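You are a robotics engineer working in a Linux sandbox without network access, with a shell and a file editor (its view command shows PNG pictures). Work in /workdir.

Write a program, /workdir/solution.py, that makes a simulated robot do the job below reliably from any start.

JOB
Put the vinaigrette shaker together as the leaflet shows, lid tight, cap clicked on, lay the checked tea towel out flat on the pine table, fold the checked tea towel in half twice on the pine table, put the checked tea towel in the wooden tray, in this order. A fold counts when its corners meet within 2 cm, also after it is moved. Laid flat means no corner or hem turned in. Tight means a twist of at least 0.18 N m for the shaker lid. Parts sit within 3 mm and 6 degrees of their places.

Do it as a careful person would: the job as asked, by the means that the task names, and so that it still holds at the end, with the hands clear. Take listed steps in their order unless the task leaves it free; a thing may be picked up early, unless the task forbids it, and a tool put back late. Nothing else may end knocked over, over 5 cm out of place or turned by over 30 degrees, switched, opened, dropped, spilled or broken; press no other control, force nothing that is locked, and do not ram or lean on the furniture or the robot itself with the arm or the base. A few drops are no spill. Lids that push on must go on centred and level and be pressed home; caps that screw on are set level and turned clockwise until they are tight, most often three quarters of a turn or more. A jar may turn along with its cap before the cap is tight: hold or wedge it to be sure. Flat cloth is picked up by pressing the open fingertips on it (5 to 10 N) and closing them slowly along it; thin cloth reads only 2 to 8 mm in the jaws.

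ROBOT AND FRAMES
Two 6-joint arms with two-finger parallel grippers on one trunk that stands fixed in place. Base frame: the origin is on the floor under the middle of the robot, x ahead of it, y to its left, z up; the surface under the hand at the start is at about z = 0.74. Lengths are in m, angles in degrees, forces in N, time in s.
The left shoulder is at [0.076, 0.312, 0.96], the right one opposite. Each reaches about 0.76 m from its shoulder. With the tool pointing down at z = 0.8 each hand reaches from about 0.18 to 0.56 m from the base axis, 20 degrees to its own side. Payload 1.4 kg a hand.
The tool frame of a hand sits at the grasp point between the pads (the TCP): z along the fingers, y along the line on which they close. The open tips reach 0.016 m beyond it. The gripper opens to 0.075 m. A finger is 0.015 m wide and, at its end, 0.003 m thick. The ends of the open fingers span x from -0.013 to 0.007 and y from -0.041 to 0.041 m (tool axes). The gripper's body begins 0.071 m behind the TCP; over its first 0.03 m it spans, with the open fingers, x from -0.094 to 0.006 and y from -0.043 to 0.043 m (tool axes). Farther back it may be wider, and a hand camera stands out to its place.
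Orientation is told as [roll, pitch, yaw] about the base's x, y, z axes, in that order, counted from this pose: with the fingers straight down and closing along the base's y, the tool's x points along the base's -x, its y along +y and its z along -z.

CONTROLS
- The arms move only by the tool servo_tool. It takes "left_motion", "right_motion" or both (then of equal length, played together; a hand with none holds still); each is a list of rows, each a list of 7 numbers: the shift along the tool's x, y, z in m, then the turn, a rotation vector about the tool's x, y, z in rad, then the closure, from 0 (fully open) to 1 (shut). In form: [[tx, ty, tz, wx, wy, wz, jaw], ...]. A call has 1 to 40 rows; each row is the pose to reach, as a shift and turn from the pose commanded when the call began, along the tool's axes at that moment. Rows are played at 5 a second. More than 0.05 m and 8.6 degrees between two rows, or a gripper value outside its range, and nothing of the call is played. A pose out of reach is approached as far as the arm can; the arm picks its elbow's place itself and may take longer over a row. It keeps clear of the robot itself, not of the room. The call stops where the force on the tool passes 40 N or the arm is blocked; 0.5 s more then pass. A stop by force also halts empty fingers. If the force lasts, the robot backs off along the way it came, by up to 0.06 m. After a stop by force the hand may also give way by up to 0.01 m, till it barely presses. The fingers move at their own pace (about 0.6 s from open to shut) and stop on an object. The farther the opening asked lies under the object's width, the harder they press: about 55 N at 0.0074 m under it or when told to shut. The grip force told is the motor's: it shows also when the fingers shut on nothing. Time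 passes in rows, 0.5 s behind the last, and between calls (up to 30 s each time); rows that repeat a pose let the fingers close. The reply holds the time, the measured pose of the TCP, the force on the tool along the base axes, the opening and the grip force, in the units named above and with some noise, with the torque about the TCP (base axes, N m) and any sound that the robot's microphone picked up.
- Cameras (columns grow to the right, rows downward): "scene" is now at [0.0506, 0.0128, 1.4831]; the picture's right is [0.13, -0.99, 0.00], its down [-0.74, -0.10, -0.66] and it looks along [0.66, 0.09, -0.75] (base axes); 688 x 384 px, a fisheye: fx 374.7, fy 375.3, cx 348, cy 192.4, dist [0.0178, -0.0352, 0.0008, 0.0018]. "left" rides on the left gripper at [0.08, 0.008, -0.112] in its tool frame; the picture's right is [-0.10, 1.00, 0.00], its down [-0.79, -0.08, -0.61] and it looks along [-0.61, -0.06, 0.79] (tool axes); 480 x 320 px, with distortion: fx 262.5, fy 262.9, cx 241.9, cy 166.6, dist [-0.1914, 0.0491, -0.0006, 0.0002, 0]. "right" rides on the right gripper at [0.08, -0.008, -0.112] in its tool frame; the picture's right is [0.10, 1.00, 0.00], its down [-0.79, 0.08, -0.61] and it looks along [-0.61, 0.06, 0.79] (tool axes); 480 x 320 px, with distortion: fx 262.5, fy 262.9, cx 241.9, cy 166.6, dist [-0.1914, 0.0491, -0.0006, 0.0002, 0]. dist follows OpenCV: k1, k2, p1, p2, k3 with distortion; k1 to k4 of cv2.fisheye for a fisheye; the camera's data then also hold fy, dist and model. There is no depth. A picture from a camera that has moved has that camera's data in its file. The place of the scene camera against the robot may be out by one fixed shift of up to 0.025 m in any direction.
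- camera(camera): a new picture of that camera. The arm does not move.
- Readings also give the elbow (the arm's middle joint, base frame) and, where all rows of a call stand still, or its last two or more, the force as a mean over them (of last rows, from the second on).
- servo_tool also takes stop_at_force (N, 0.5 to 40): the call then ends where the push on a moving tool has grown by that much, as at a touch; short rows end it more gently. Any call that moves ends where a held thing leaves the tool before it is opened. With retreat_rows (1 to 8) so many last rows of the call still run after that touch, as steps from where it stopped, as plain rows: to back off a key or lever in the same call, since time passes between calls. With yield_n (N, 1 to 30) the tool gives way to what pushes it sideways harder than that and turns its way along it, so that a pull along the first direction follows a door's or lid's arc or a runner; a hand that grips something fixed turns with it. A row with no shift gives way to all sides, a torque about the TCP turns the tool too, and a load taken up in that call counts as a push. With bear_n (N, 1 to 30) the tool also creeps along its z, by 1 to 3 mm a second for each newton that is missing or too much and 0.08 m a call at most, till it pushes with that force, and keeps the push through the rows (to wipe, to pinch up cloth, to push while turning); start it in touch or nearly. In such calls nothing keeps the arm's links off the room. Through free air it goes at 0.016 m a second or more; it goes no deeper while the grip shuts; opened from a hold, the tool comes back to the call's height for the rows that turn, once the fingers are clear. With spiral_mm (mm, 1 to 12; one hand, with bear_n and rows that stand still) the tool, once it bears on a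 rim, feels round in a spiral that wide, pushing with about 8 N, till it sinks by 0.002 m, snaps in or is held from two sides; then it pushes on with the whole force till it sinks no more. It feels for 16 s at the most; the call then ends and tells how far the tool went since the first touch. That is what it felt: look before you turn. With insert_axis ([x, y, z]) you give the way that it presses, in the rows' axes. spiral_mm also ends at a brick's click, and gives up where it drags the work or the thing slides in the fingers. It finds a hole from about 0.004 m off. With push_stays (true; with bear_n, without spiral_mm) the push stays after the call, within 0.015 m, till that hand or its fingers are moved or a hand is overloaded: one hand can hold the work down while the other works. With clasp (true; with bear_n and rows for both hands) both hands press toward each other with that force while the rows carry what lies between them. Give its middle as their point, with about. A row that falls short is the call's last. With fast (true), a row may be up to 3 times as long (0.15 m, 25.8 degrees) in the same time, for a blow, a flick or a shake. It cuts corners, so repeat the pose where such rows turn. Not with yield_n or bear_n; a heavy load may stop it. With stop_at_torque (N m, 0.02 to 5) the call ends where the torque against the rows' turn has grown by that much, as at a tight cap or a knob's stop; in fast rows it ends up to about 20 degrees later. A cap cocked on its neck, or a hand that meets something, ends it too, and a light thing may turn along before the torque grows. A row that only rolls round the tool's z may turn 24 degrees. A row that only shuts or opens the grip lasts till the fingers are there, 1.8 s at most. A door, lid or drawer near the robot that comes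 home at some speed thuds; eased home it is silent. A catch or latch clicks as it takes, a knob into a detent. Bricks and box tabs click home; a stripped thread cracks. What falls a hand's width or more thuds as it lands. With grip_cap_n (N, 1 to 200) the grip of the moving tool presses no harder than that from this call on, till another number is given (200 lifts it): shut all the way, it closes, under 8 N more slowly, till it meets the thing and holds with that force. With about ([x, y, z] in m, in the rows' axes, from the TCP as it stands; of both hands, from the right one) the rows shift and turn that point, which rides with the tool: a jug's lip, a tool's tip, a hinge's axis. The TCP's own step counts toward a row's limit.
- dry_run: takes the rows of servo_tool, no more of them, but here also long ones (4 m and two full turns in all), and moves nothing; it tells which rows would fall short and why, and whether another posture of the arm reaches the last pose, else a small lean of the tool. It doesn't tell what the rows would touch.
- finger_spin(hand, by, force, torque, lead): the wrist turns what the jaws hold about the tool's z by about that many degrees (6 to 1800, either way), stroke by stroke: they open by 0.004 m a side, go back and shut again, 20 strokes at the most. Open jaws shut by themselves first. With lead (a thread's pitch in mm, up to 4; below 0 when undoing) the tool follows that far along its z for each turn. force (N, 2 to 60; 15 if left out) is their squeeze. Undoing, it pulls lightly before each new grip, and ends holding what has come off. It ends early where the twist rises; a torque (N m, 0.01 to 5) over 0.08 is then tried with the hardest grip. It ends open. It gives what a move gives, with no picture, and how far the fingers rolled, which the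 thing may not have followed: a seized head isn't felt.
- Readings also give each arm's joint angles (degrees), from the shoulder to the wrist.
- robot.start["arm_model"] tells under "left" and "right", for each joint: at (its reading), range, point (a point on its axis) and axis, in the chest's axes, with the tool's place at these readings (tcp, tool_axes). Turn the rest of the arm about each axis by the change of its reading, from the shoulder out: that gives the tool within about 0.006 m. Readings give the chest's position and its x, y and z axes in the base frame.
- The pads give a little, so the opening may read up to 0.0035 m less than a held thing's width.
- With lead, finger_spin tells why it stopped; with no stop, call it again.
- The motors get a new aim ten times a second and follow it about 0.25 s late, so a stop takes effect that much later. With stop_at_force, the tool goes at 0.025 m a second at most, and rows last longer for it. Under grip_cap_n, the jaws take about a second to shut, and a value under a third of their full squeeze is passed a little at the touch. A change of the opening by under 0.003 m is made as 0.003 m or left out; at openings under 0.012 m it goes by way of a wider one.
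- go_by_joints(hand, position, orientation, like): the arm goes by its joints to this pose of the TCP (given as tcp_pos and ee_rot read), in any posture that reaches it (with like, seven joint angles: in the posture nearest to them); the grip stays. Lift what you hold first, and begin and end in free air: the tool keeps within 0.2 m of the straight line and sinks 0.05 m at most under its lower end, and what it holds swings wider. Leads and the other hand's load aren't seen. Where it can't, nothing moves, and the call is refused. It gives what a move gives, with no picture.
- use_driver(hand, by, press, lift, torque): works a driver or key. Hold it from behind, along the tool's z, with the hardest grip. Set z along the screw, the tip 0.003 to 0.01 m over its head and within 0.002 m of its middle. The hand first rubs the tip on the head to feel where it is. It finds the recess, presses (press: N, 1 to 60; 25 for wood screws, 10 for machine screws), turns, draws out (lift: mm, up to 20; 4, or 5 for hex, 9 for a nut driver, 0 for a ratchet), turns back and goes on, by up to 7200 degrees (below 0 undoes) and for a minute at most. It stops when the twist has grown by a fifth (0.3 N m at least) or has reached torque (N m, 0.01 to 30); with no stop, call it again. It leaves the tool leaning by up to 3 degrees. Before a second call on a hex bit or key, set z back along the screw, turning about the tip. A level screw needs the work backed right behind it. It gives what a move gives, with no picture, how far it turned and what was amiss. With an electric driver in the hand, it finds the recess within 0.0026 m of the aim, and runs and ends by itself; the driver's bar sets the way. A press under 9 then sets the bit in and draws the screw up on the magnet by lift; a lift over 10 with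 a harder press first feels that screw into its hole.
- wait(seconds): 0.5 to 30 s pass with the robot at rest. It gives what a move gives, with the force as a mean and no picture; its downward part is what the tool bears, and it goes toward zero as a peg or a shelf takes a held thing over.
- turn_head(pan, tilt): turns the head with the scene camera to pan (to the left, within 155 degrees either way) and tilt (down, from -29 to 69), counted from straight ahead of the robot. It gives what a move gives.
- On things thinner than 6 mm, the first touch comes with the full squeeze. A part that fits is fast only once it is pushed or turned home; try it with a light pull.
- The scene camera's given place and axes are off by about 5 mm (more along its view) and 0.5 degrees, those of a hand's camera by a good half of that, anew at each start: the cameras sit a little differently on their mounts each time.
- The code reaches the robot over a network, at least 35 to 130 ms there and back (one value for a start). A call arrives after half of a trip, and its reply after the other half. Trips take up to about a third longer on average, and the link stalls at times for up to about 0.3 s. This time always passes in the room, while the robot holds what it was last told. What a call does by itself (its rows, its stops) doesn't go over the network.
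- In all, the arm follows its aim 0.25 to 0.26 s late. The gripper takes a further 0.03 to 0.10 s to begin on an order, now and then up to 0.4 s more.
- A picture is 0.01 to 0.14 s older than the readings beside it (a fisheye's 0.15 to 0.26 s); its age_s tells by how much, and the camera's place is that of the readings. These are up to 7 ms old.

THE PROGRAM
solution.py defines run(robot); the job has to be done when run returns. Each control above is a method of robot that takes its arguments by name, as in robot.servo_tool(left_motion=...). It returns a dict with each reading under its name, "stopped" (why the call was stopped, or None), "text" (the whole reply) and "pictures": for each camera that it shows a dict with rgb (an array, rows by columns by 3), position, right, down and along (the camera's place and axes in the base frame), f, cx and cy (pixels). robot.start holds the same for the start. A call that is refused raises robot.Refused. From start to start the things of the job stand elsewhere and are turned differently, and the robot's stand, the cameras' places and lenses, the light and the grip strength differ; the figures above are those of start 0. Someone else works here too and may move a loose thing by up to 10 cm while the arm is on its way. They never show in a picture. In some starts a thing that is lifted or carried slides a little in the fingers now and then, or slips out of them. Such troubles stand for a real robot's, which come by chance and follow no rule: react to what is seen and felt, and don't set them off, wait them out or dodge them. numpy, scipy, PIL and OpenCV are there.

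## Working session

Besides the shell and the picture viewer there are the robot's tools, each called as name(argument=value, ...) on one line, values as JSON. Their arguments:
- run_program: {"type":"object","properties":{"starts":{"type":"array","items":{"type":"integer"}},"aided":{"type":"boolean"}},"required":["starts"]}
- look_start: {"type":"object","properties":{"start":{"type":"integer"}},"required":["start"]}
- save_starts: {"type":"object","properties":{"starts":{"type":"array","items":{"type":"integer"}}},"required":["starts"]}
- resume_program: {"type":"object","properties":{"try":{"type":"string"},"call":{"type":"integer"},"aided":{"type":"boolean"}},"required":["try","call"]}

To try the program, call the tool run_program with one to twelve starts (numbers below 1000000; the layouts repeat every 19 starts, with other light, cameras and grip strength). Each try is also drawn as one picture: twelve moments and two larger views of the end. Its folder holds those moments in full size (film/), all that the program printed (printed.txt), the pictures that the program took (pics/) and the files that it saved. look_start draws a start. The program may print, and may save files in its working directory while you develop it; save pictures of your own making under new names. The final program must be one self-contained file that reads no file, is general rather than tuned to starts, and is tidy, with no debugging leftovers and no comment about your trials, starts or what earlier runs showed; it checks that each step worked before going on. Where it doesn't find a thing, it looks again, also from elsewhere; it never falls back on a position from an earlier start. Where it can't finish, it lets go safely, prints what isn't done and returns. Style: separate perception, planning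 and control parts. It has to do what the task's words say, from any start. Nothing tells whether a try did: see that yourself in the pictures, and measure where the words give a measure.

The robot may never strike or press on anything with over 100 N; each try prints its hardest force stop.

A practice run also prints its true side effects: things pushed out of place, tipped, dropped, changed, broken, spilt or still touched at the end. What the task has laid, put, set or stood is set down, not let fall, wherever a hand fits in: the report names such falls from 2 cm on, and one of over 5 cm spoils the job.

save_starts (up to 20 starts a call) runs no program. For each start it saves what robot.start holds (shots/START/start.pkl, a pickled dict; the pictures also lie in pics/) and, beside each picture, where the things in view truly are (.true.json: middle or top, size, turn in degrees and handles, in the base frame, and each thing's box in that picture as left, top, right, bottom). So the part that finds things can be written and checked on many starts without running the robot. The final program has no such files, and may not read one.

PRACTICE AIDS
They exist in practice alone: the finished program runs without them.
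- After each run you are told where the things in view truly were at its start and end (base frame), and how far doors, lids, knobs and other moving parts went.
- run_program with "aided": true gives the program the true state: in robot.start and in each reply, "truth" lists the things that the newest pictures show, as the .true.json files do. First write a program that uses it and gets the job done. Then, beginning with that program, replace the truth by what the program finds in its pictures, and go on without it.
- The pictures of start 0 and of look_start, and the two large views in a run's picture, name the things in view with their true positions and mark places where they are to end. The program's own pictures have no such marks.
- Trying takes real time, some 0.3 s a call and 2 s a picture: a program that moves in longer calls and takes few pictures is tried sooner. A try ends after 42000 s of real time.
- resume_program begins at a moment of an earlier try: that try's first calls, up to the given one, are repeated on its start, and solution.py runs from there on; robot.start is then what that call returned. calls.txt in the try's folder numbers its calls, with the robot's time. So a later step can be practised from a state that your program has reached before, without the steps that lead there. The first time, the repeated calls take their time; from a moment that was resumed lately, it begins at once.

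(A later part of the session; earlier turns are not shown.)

View /workdir/view/a.png

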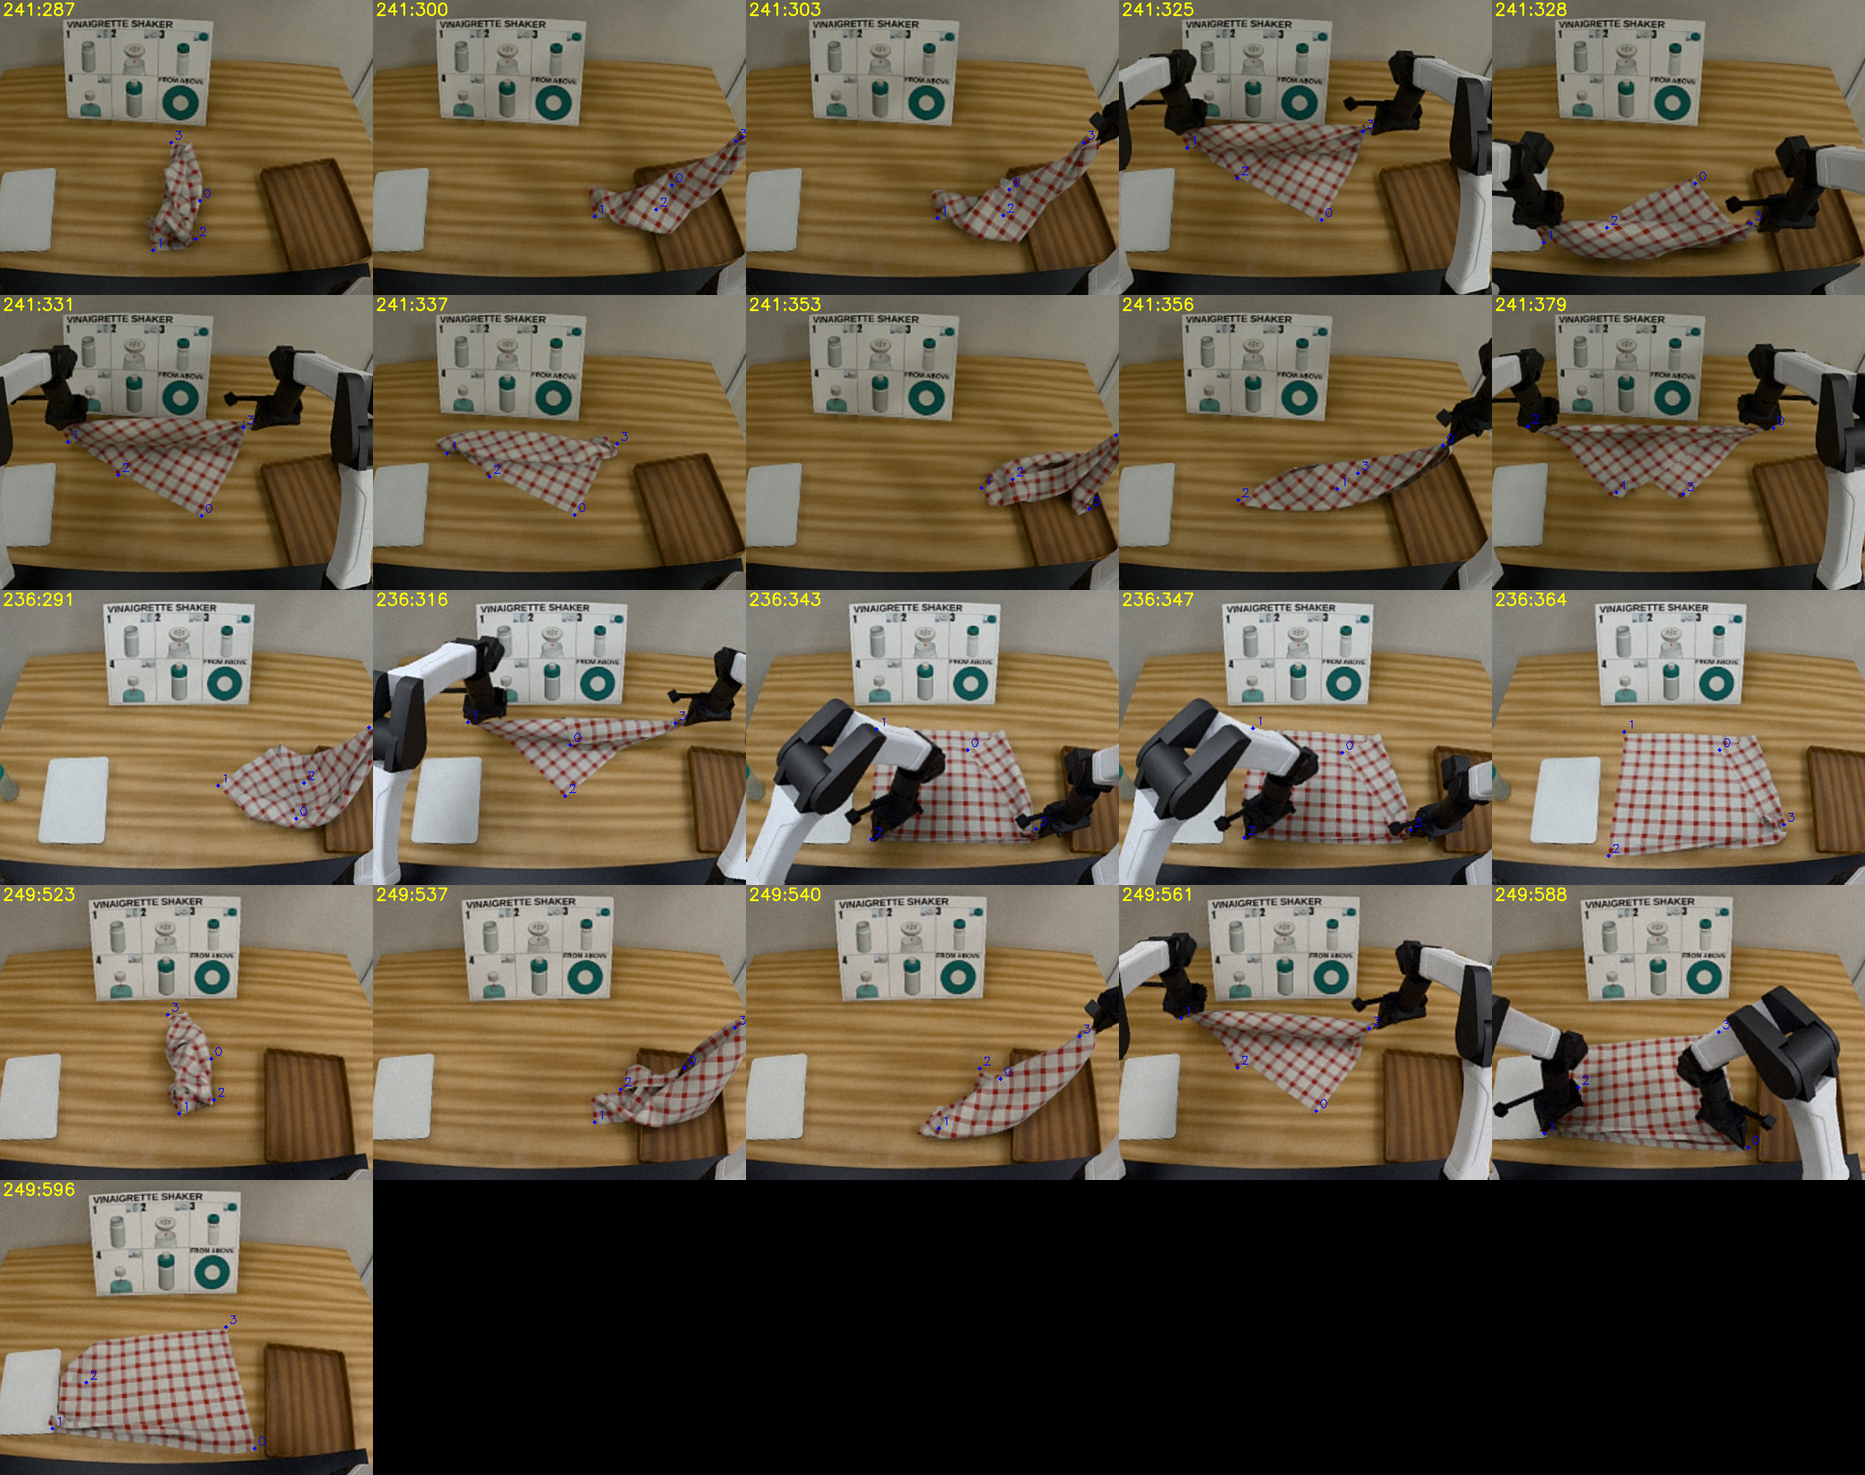

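```bash
cd /workdir/dev; wc src/*.py; cat src/60_towel.py
```

```text
   237   1061   8349 src/10_geometry.py
   257   1501  11876 src/20_view.py
   104    594   4950 src/22_calibration.py
    82    503   4326 src/23_layout.py
   423   2514  20257 src/24_parts.py
   299   2029  16430 src/26_cloth.py
   361   2296  17015 src/30_planning.py
   368   2544  18822 src/32_cloth_planning.py
   288   1696  14601 src/40_control.py
    56    253   2555 src/50_job.py
   400   1953  19321 src/52_shaker.py
   532   3560  31814 src/60_towel.py
   282   1950  17041 src/62_folds.py
   111    687   6419 src/64_stow.py
    65    276   2738 src/70_run.py
  3865  23417 196514 total


def fingertips(arm):
    return arm.pose.to_base(TIPS)


def reachable(arm, pose):
    """The pose, leant about the fingertips into the arm's reach; failing that, the one that the arm has."""
    return leant_into_reach(arm, pose, 2, pose.to_base(TIPS)) or arm.target


class ClothHandler:
    """Pinches, carries and lets go of cloth. `phase` tells where the corner that ends on top lies among the checks."""

    EMPTY = 0.0003

    def __init__(self, rig, layout, parts, phase=None):
        self.rig, self.layout, self.phase = rig, layout, phase
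        self.room = Room(layout, parts, heap=False)
        self.grips, self.yaw = {}, 0.0

    def survey(self):
        return Cloth(self.rig.look(), self.layout)

    def measure(self, yaw):
        """The towel as a Sheet whose axis has about this bearing."""
        sheet = Sheet(self.survey(), yaw)
        self.yaw = sheet.yaw
        return sheet

    def judge(self, fault, complaint):
        """A fault of over 1 has the towel laid out anew; as time runs short, it takes a greater one."""
        if fault > (1 if self.rig.has_time(900) else 1.25 if self.rig.has_time(300) else 3):
            raise Untidy(complaint)
        if fault > 1:
            print(f"It may be that {complaint}.")

    def checked(self, yaw, size, complaint):
        """The towel as a Sheet, if its outline has this size and so shows that the layers lie on one another."""
        sheet, leeway = self.measure(yaw), 3 if size == QUARTERED else 1.2
        trace("checked", round(self.rig.time), terse(mm(sheet.extents().T), mm(sheet.raggedness()), round(sheet.yaw)), fold_truth(sheet.yaw, size is HALVED), level=0)  #DBG
        self.judge(max(abs(sheet.extents() - size).max() / 0.011, sheet.raggedness() / 0.024) / leeway, complaint)
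        return sheet

    def check_corners(self, sheet, complaint, hidden=()):
        """Looks at the quartered sheet's corners from close by. Those of the lower layers may be known from before they were `hidden`."""
        right, corner = self.rig.right, sheet.corner(-1, -1).tip
        self.rig.travel(right, plan_look(right, corner, sheet.yaw + 45, self.room), hold=3, gap=WIDEST)
        cloth = self.glance(right, corner)
        self.rig.travel(right, parking(right), pace=0.04)
        step = cloth.step(corner, sheet.yaw, 0.04)
        corners = np.array([*step, cloth.own_corner(step, sheet.yaw, self.phase), *hidden])
        gaps = norm(corners[:, None] - corners[:3]) - 0.004 * (np.arange(len(corners)) > 2)[:, None]
        trace("corners", terse(mm((corners - C()[LAYERS[0]])[:, :2] @ rotation(UP * sheet.yaw)[:2, :2]), mm(gaps.max())), level=0); keep("corners", corner, sheet.yaw, self.phase, hidden)  #DBG
        self.judge(gaps.max() / 0.0185, complaint)

    def persist(self, work, sheet, size):
        """Does a work on a sheet of this size, and begins it again after a trouble that has left the sheet as it was."""
        self.yaw = sheet.yaw
        for last in (False, False, True):
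            mark(f"{type(self).__name__}{ncall()}", self)  #DBG
            try:
                return work(sheet)
            except SETBACKS as trouble:
                report(trouble)
                self.free_hands()
                if last or isinstance(trouble, Untidy):
                    raise Untidy(str(trouble)) from trouble
            sheet = self.checked(self.yaw, size, "the towel has been disturbed")

    def glance(self, arm, point):
        return Cloth(self.rig.look(arm), self.layout, patch(point))

    def hover(self, poses):
        """Brings the open hands over {arm: Pose}, to where their cameras have a good view."""
        self.rig.follow({arm: [overhead(arm, pose.shifted(vec(0, 0.06 * arm.side, 0))), hovering(arm, pose)]
                         for arm, pose in poses.items()}, hold=3, gap=WIDEST, grip_cap_n=200)

    def press(self, poses, force):
        """Sets the fingertips down at {arm: Pose}. Returns how far over these they came to rest."""
        pushes, low = dict.fromkeys(poses, 0.0), {arm: pose.raised(0.004) for arm, pose in poses.items()}
        self.rig.straight(low, pace=0.006, free=False)
        for _ in range(7):
            light = [arm for arm in poses if arm.force[2] < force - 2]
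            if not light:
                break
            for arm in light:
                pushes[arm] += min(force - arm.force[2], 4 if arm.force[2] < 3 else 7)
            self.rig.follow({arm: [low[arm]] for arm in light}, least=2, push={arm: -UP * pushes[arm] for arm in light}, free=False)
        trace("pressed", [(mm(a.pose.p - p.p), round(a.force[2], 1)) for a, p in poses.items()])  #DBG
        return {arm: arm.pose.p[2] - pose.p[2] for arm, pose in poses.items()}

    def press_on(self, poses, gap, force, within=0.0025):
        """The same for open hands that hover, and are first brought to within so much of their places."""
        high = {arm: pose.raised(0.02) for arm, pose in poses.items()}
        self.rig.straight(high, pace=0.015, gap=gap)
        self.rig.settle(high, within=within, tries=4)
        return self.press(poses, force)

    def level(self, arms, gap):
        """Tips the pressing hands till both fingers of each bear."""
        bounds, last = {arm: [-math.inf, math.inf] for arm in arms}, dict.fromkeys(arms, 0)
        log = {arm: [] for arm in arms}  #DBG
        for _ in range(9):
            goals = {}
            for arm in arms:
                axes, roll = arm.pose.R, math.degrees(arm.pose.R[2, 1])
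                lever = (arm.torque - np.cross(axes @ TIPS, arm.force)) @ unit(np.cross(axes[:, 1], UP)) / max(arm.force[2], 3)
                log[arm].append(mm(lever))  #DBG
                if abs(lever) > 0.22 * gap:
                    way, bounds[arm][int(lever < 0)] = np.sign(lever), roll
                    step = np.clip((bounds[arm][int(lever > 0)] - roll) * way / 2, 0.2, 0.8 * min(2 * abs(lever) / gap, 1) ** 2 + 0.1)
                    goals[arm], last[arm] = rolled(arm.target, way * (step + 0.3 * (way != last[arm]))), way
            if not goals:
                break
            self.rig.nudge(goals)
        trace("level", list(log.values()))  #DBG

    def work_jaws(self, goals, gap, rows):
        """Opens or shuts the fingers on cloth while the hands go to {arm: Pose}.

        Cloth that gives in the jaws ends a call as if it had been dropped, so the call is taken up again.
        """
        push, before = {arm: arm.load for arm in goals}, {arm: (arm.goal, arm.course, arm.load) for arm in goals}
        for _ in range(4):
            with contextlib.suppress(Dropped):
                return self.rig.follow({arm: [pose] for arm, pose in goals.items()}, gap=gap, push=push, least=rows, hold=3, free=False)
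            for arm in goals:
                arm.gap, (arm.goal, arm.course, arm.load), rows = arm.opening, before[arm], 2
            with contextlib.suppress(Dropped):
                self.rig.play({arm: [Step(arm.goal, arm.gap, arm.load)] for arm in goals}, free=False)

    def pinch(self, inwards, sags, advance=0.0):
        """Shuts the pressing fingers along the cloth and lifts them clear.

        {arm: bearing} leads into the cloth; the hands may advance that way as they shut.
        """
        self.work_jaws({arm: arm.target.shifted(heading(inward) * advance) for arm, inward in inwards.items()}, 0, rows=3)
        with contextlib.suppress(Dropped):
            self.rig.straight({arm: arm.pose.raised(0.006) for arm in inwards}, pace=0.01)
        self.grips.update({arm: Grip(station_of(arm), inward, sags[arm]) for arm, inward in inwards.items()})
        trace("pinched", [(a.name, a.opening, round(yaw_of(a.pose)), round(angle_between(a.pose.R[:, 2], -UP)), towel_held(a)) for a in inwards])  #DBG
        self.check_grips()

    def approach(self, poses):
        """Hovers over {arm: Pose}. A hand that holds the towel leans out of the way."""
        if None in poses.values():
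            raise Trouble("the towel's edge is out of reach")
        for holder, (arm, pose) in itertools.product(self.grips, poses.items()):
            self.rig.straight({holder: giving_way(holder, arm, [pose, hovering(arm, pose)])}, pace=0.012)
        self.hover(poses)

    def press_ridges(self, sheet, ridges, gap):
        """Sets the open fingers down for {arm: Ridge}, after a close look at each place. Returns what `pinch` takes."""
        inwards = {arm: sheet.yaw + ridge.inward for arm, ridge in ridges.items()}
        points = {arm: sheet.at(*ridge.spot) + heading(inwards[arm]) * ridge.inset for arm, ridge in ridges.items()}
        poses = {arm: plan_ridge(arm, points[arm], inwards[arm], self.room, gap, ridge.pitch, ridge.leeway)
                 for arm, ridge in ridges.items()}
        self.approach(poses)
        for arm, ridge in ridges.items():
            cloth, inward = self.glance(arm, points[arm]), heading(inwards[arm])
            seen = sheet.seen_again(ridge.spot, cloth)
            edge = sheet.at(*ridge.spot) if seen is None else seen
            beyond = cloth.edge_offset(edge, heading(inwards[arm] + 90), -inward, (-0.02, 0.02), 0.018 if seen is None else 0.03)
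            trace("ridge", arm.name, None if seen is None else mm(seen - sheet.at(*ridge.spot)), beyond and mm(beyond))  #DBG
            if seen is None and beyond is None:
                raise Trouble("the towel is not where it was")
            point = edge + inward * (ridge.inset - (beyond or 0))
            poses[arm] = poses[arm].shifted(point - points[arm])
            if awkwardness(arm, poses[arm], self.room, gap, sink=PRESS_DEPTH) == math.inf:
                poses[arm] = plan_ridge(arm, point, inwards[arm], self.room, gap, ridge.pitch, ridge.leeway)
                self.approach({arm: poses[arm]})
        sags = self.press_on(poses, gap, 10, 0.0015)
        self.level(poses, gap)
        return inwards, sags

    def smooth_out(self, goals, gap):
        """Opens the pressing fingers while the hands go to {arm: Pose}, which flattens the ridges that they had pinched up."""
        self.work_jaws(goals, gap, rows=8)
        self.rig.relax(*goals)
        self.release(*goals, gap=gap)

    def pat(self, corners, puller=None):
        """Turns {arm: Corner} down. The fingers stay off the cloth on their way, as they would drag it along.

        A `puller` then draws its corner outward while the other hand keeps pressing.
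        """
        strokes = {arm: stroke for arm, corner in corners.items() if (stroke := plan_stroke(self.rig.arms, arm, corner, self.room, 0.008))}
        if not strokes:
            return
        self.rig.follow({arm: [overhead(arm, stroke[0], 0.86), stroke[0].raised(0.025)] for arm, stroke in strokes.items()}, gap=0.008)
        sags = self.press({arm: stroke[0] for arm, stroke in strokes.items()}, 5)
        self.rig.follow({arm: [pose.raised(max(sags[arm], -0.002)) for pose in stroke[1:-1]] for arm, stroke in strokes.items()}, pace=0.008)
        self.press({arm: stroke[-1] for arm, stroke in strokes.items()}, 7)
        if puller and len(strokes) > 1:
            routes = {arm: [arm.target.shifted(-0.02 * corners[arm].inward * (arm is puller))] for arm in strokes}
            if puller.margin(routes[puller][0]) > 1:
                self.rig.follow(routes, pace=0.004, push={arm: arm.load for arm in strokes}, free=False)
                trace("pulled", [(mm(a.pose.p - a.target.p), a.force) for a in strokes])  #DBG
                self.rig.relax(*strokes)
        self.rig.straight({arm: overhead(arm, arm.target, arm.target.p[2] + 0.02) for arm in strokes}, pace=0.012, hold=0)
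        self.rig.straight({arm: overhead(arm, stroke[0], 0.86) for arm, stroke in strokes.items()}, hold=0)
        trace("patted", [arm.name for arm in strokes])  #DBG

    def check_grips(self):
        for arm in self.grips:
            if arm.opening < self.EMPTY:
                raise Dropped(f"the {arm.name} hand has no hold on the towel")

    def carry(self, ways, pace=0.025, **options):
        """Takes the fingertips together along {arm: [Station]}, and goes on if the cloth only gave in the jaws."""
        routes = plan_carry(self.rig.arms, ways)
        trace("carry", round(min(arm_gap(self.rig.arms, dict(zip(routes, ps))) for ps in zip(*routes.values())), 3), [(max(round(angle_between(p.R[:, 2], -UP)) for p in r), round(angle_between(r[-1].R[:, 2], -UP)), round(yaw_of(r[-1])), round(1000 * norm(r[-1].to_base(TIPS) - ways[a][-1].point))) for a, r in routes.items()])  #DBG
        for _ in range(3):
            with contextlib.suppress(Dropped):
                self.rig.follow(routes, pace=pace, **options)
                break
            self.check_grips()
            reached = np.argmin(sum(norm(np.array([pose.p for pose in route]) - arm.pose.p) for arm, route in routes.items()))
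            routes = {arm: route[reached:] for arm, route in routes.items()}
        self.check_grips()

    def release(self, *arms, gap=0.045):
        """Opens the fingers and takes them up over everything."""
        for arm in arms:
            self.grips.pop(arm, None)
        self.work_jaws({arm: arm.target for arm in arms}, gap, rows=5)
        self.rig.straight({arm: overhead(arm, arm.target, arm.target.p[2] + 0.05) for arm in arms}, pace=0.012, hold=0)
        self.rig.straight({arm: overhead(arm, arm.target.shifted(vec(0, 0.04 * arm.side, 0))) for arm in arms}, hold=0)

    def put_down(self, *arms):
        """Lowers what the hands hold onto whatever lies under them and lets go."""
        heights = ndimage.maximum_filter(self.layout.heights * ~self.layout.leaflet, 19)
        stations = {arm: station_of(arm) for arm in arms}
        for station in stations.values():
            station.point[2] = TABLE + 0.018 + self.layout.at(station.point[None], heights)[0]
        self.rig.follow(plan_carry(self.rig.arms, {arm: [station] for arm, station in stations.items()}), pace=0.02)
        self.release(*arms)

    def free_hands(self):
        """Sets the towel down in the middle of the bare pine, if it is held aloft, and parks the hands."""
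        self.grips = {arm: grip for arm, grip in self.grips.items() if arm.opening >= self.EMPTY}
        with contextlib.suppress(Trouble):
            if idle := [arm for arm in self.rig.arms if arm not in self.grips]:
                self.release(*idle)
                park(self.rig, *idle)
< truncated lines 264-319 >
...m, corner, facing, misses) for arm, corner in corners.items()}
        if None in poses.values():
            raise Trouble("a corner of the towel is out of reach")
        self.hover(poses)
        for arm, corner in corners.items():
            cloth = self.glance(arm, corner.tip)
            seen = cloth.corner_near(corner, 0.025) or cloth.corner_toward(-corner.inward, corner.tip, 0.07)
            trace("corner", arm.name, round(corner.angle), corner.sound, seen and (round(seen.angle), mm(seen.tip - corner.tip), near_truth(seen.tip)))  #DBG
            if seen is None:
                raise Trouble("the towel is not where it was")
            corners = {**corners, arm: replace(corner, tip=seen.tip, inward=seen.inward if seen.angle < 110 else corner.inward)}
            poses[arm] = self.corner_pose(arm, corners[arm], facing, misses) or poses[arm]
        gap = max(self.gap_for(corner, misses) for corner in corners.values())
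        sags = self.press_on(poses, gap, 10 + misses)
        self.level([arm for arm in corners if corners[arm].sound or misses], gap)
        try:
            self.pinch({arm: bearing(corner.inward) for arm, corner in corners.items()}, sags)
        except Dropped:
            if misses == 2:
                raise
            missed = {arm: corner for arm, corner in corners.items() if arm.opening < self.EMPTY}
            self.release(*missed)
            self.take_corners(missed, facing, misses + 1)

    def span(self):
        return norm(fingertips(self.rig.left) - fingertips(self.rig.right))

    def station(self, arm, along, height, span, trailing):
        """A hand's station over the towel's place. Its corner points at the other's, and `trailing` degrees away from the robot."""
        station = self.grips[arm].station(self.place.at(along, arm.side * span / 2, TABLE + height), self.place.yaw - arm.side * (90 - trailing))
        return Station(vec(np.clip(station.point[0], *self.depths), station.point[1:]), np.clip(station.yaw, -95, 95), UPRIGHT)

    def pull(self, force):
        return {arm: heading(self.place.yaw + 90 * arm.side) * force for arm in self.rig.arms}

    def abreast(self, stations, span, trailing, pull=0, **options):
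        """Takes both hands, `span` apart, through (along, height) stations."""
        self.carry({arm: [self.station(arm, *station, span, trailing) for station in stations] for arm in self.rig.arms},
                   push=self.pull(pull), **options)

    def stretch(self, station, trailing):
        """Lifts the towel and moves the hands apart till it holds them back. Returns its length between them."""
        span = self.span() - 0.015
        self.carry({arm: [replace(station_of(arm), point=at_height(fingertips(arm), max(fingertips(arm)[2], TABLE + 0.12)))]
                    for arm in self.rig.arms}, hold=0)
        for wanted in np.arange(span, 0.68, 0.02):
            self.abreast([station], wanted, trailing, free=wanted == span)
            tension = -np.mean([arm.force @ way for arm, way in self.pull(1).items()])
            if tension > self.PULL and wanted > span:
                trace("stretched", span, wanted, self.span(), tension, towel_truth(self.rig.look() and None))  #DBG
                return self.span() - 0.001 * (tension - self.PULL)
        raise Dropped("the towel does not come taut between the hands")

    def trail(self):
        """Hangs the towel from the right hand and trails it over the table. Returns its lowest corner.

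        If it hangs shorter than its diagonal, the way is scaled down to suit.
        """
        right, y, scale = self.rig.right, min(self.place.centre[1] + 0.17, 0.07), 1
        start = station_of(right)
        self.carry({right: [replace(start, point=at_height(start.point, 0.9) + vec(0.2 * (0.4 - start.point[0]), 0, 0))]}, hold=0)
        for last in (False, False, True):
            way = [Station(vec(0.4, y - aside * scale, TABLE + height * scale), yaw, UPRIGHT)
                   for aside, height, yaw in ((0.06, 0.38, 20), (0, 0.63, 30), (0.1, 0.57, 0), (0.3, 0.43, -40), (0.52, 0.26, -70))]
            self.carry({right: way[:2]}, hold=6)
            self.carry({right: way[2:]})
            tip = self.survey().corner_toward(heading(90))
            trace("trailed", scale, tip and (tip.tip, round(tip.angle), near_truth(tip.tip), mm(norm(tip.tip - way[-1].point))))  #DBG
            if tip is None:
                raise Dropped("the towel does not trail on the table")
            if (last or tip.angle < 115) and self.corner_pose(self.rig.left, tip, False):
                return tip
            scale = np.clip(norm(tip.tip - way[-1].point) / 0.47, 0.55, 1)
        raise Trouble("the towel's lowest corner is out of reach")

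    def show(self, side, span):
        """Lays out the towel, which hangs doubled between the hands, so that the corner of one half shows."""
        way = [(side * along - 0.008, height) for along, height in ((-0.165, 0.35), (-0.02, 0.225), (0.06, 0.16), (0.133, 0.08))]
        self.abreast(way[:1], span, 0, 1, hold=4)
        self.abreast(way[1:], span, 0, 1)
        cloth = self.survey()
        trace("shown", side, [(round(c.angle), c.sound, mm(norm(c.tip - fingertips(self.rig.right))), near_truth(c.tip, 0.03)) for c in cloth.corners if c.tip[0] * side < 0.4 * side])  #DBG
        return cloth

    def open_out(self, cloth, choice):
        """From any heap: hangs the towel by a corner and takes the lowest one too, so that a third one shows.

        If the two are opposite corners, one hand changes over to the third and the towel is laid out.
        """
        (left, right), upper = self.rig.arms, 0
        *_, first = None, *itertools.islice((each for each in first_corners(cloth) if self.corner_pose(right, each, False)), choice + 1)
        if first is None:
            raise Trouble("the towel is out of reach")
        self.take_corners({right: first}, False if first.sound else None)
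        self.take_corners({left: self.trail()}, False)
        span = self.stretch((-0.12, 0.35), 0) - 0.004
        for side in (self.AWAY, self.BACK, self.AWAY):
            cloth, held = self.show(side, span), {arm: fingertips(arm) for arm in self.rig.arms}
            if span < 0.5:
                break
            upper = side == self.AWAY and upper_half(cloth, *held.values()) or -upper
            if third := third_corner(cloth, held, upper):
                self.put_down(third[0])
                self.take_corners(dict([third]), side == self.BACK)
                return self.lay_out(-side)
        self.put_down(left, right)

    def hem(self, cloth, side, blunt=False):
        """The corners, by hand, at the ends of a long hem; None unless both are sound, or may be `blunt`."""
        ways = {arm: heading(self.place.yaw + arm.side * (90 - 45 * side)) for arm in self.rig.arms}
        corners = {arm: cloth.corner_toward(way) for arm, way in ways.items()}
        if not all(corner and (corner.sound or blunt) for corner in corners.values()) or len(cloth.top.points) < (75 if blunt else 35):
            return None
        corners = {arm: corner if corner.sound else replace(corner, inward=-ways[arm]) for arm, corner in corners.items()}
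        length = norm(np.subtract(*(cloth.top.spot(corner.tip) for corner in corners.values())))
        across = corners[self.rig.left].tip - corners[self.rig.right].tip
        trace("hem", side, blunt, mm(length), mm(norm(across)), round(bearing(across)), [(round(c.angle), near_truth(c.tip)) for c in corners.values()])  #DBG
        return corners if (10.5 if blunt else 11.8) * CHECK < length < 13.2 * CHECK and abs(bearing(across) - 90) < 30 else None

    def drape(self, side, first, ends, span, manner):
        """Hangs the towel and draws it out on the table from `first` on, till the hands are at their {arm: Station} `ends`."""
        start, ways = self.depths[side == self.BACK] - self.place.centre[0], {arm: [] for arm in ends}
        for (ahead, height), (arm, end) in itertools.product(laying(self.DROP, abs(first - start) + manner.ahead, 0.018)[:-1], ends.items()):
            share = min(height / 0.25, 1)
            station = self.station(arm, first + side * (self.DROP + ahead + manner.ahead * share), height - manner.lower * share, span,
                                   -side * (self.TRAILING + manner.flare * share))
            ways[arm].append(replace(station, lean=(1 - share) * end.lean - share * side * manner.lean * heading(self.place.yaw)))
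        self.carry({arm: [replace(way[0], point=way[0].point + UP * manner.lower)] for arm, way in ways.items()},
                   hold=5, push=self.pull(manner.pull))
        spy("hang")  #DBG
        self.carry({arm: way[1:] + [ends[arm]] for arm, way in ways.items()}, manner.pace, push=self.pull(self.PULL))

    def lay_out(self, side):
        """Hangs the towel from the held corners and lays it out, again if its free end comes to lie turned in.

        The hands part as they open, so that no finger pushes slack into a hem. Beside the board they stay in the air.
        """
        arms, trailing, half = self.rig.arms, -self.TRAILING * side, self.place.size[0] / 2
        first = -half if side == self.AWAY else half - 0.018
        span = self.stretch((-side * 0.14, self.DROP + 0.05), trailing)
        ends = {arm: self.station(arm, first + side * self.DROP, 0.008, span, trailing) for arm in arms}
        parting = {arm: heading(self.place.yaw + arm.side * (90 + trailing))
                   * np.clip(self.layout.tray.distance(ends[arm].point) - 0.035, 0, self.GATHERED / 2) for arm in arms}
        pressing = [arm for arm in arms if self.layout.board.distance(ends[arm].point) > 0.04]
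        for arm in arms:
            ends[arm].point[2] += 0 if arm in pressing else BOARD_HEIGHT + 0.002
            ends[arm] = plan_landing(arms, arm, ends[arm], parting[arm], self.room)
        for manner in self.MANNERS[side]:
            self.drape(side, first, ends, span, manner)
            tuck = self.survey().tuck([fingertips(arm) for arm in arms], [arm.chain.balls(arm.q) for arm in arms])
            trace("landed", mm(C() - (0, 0, TABLE)), "tuck", mm(min(tuck, 1)), side, *vars(manner).values())  #DBG
            if tuck < (0.005 if side == self.BACK else 0.015):
                break
        if pressing:
            self.press({arm: arm.target.raised(-0.008) for arm in pressing}, 7)
        self.smooth_out({arm: reachable(arm, arm.target.shifted(parting[arm])) for arm in arms}, self.GATHERED)

    def lay_again(self, cloth, side):
        """Takes a long hem, by choice the one on this side, and lays the towel out anew. Returns which, or 0 if none shows."""
        for blunt, each in itertools.product((False, True), (side, -side)):
            if corners := self.hem(cloth, each, blunt):
                self.take_corners(corners, each == self.AWAY)
                trace("pass", each, "blunt" if blunt else "astride", self.TRAILING)  #DBG
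                self.lay_out(each)
                return each
        return 0

    def smooth(self, sheet):
        """Turns the corners down and draws each diagonal taut."""
        for far, near in itertools.permutations(self.rig.arms):
            self.pat({near: sheet.corner(self.BACK, near.side), far: sheet.corner(self.AWAY, far.side)}, far)

    def draw_into_place(self, sheet):
        """Presses on the sheet near the hem that is to lead, clear of the board, and slides it."""
        side, poses, shifts = np.sign(self.place.centre[0] - sheet.at(0, 0)[0]), {}, {}
        for arm in self.rig.arms:
            spots = [(side * (sheet.size[0] / 2 - 0.03), arm.side * aside) for aside in (0.21, 0.18, 0.15, 0.12)]
            spot = next((spot for spot in spots if self.layout.board.distance(np.array([sheet.at(*spot), self.place.at(*spot)])).min() > 0.025), spots[-1])
            point = sheet.at(*spot)
            poses[arm], shifts[arm] = plan_pinch(self.rig.arms, arm, point, any_yaw(arm, point), self.room, 0.008), self.place.at(*spot) - point
        if None in poses.values():
            raise Trouble("the towel's edge is out of reach")
        aside = np.clip(np.mean([shift[1] for shift in shifts.values()]), -0.02, 0)
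        self.rig.follow({arm: [overhead(arm, pose, 0.86), pose.raised(0.025)] for arm, pose in poses.items()}, gap=0.008)
        self.press(poses, 6)
        goals = {arm: reachable(arm, arm.target.shifted(vec(side * max(side * shift[0], 0), aside, 0))) for arm, shift in shifts.items()}
        self.rig.straight(goals, pace=0.006, push={arm: arm.load for arm in poses}, free=False)
        self.rig.relax(*poses)
        self.release(*poses, gap=0.008)

    def full_sheet(self, cloth):
        """The towel as a Sheet if it lies open at its full size with a long hem toward the robot, or else None."""
        if len(cloth.top.points) < 60:
            return None
        sheet = Sheet(cloth, self.place.yaw)
        trace("flat?", len(sheet.weave.points), mm(sheet.size), mm(sheet.sides()), mm(sheet.raggedness()), [int(c.sound) for c in cloth.corners], round(sheet.yaw), mm(sheet.at(-sheet.size[0] / 2, 0)[0]), *sides())  #DBG
        full = (sheet.size > (0.345, 0.485)).all() and sheet.size[0] < 0.39 and (sheet.sides() > (0.335, 0.475)).all()
        return sheet if full and abs(sheet.yaw) < 16 and sheet.raggedness() < 0.04 else None

    def in_place(self, sheet):
        return -0.013 < sheet.at(0, 0)[0] - self.place.centre[0] < 0.022 and abs(sheet.yaw) < 10

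    def spread(self, anew):
        """Lays the towel out till it lies flat, and returns it as a Sheet. If `anew`, it is laid even if it lies flat already."""
        side, passes, setbacks, touches = self.BACK, 0, 0, [None] * 4 * anew
        while True:
            cloth = self.survey()
            trace("laid", 0, towel_truth()); mark(f"laid{ncall()}", self)  #DBG
            sheet = self.full_sheet(cloth)
            if sheet and self.in_place(sheet) and touches[-1:] == [self.smooth] and sheet.raggedness() < 0.014:
                return sheet
            if not self.rig.has_time(-100 if sheet else 0):
                raise GaveUp("the towel does not come to lie flat")
            touch = sheet and (self.smooth if self.in_place(sheet) else self.draw_into_place)
            try:
                if touch and touches[-2:] != [touch] * 2 and len(touches) < 4:
                    touches.append(touch)
                    touch(sheet)
                else:
                    touches = []
                    if passes < (6 if sheet else 3) and (side := self.lay_again(cloth, -side)):
                        passes += 1
                    else:
                        side, passes = self.BACK, 0
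                        self.open_out(cloth, setbacks // 2 % 4)
                park(self.rig)
                setbacks = 0
            except SETBACKS as trouble:
                report(trouble)
                side, passes, setbacks = -side, passes + 1, setbacks + 1
                self.free_hands()
```

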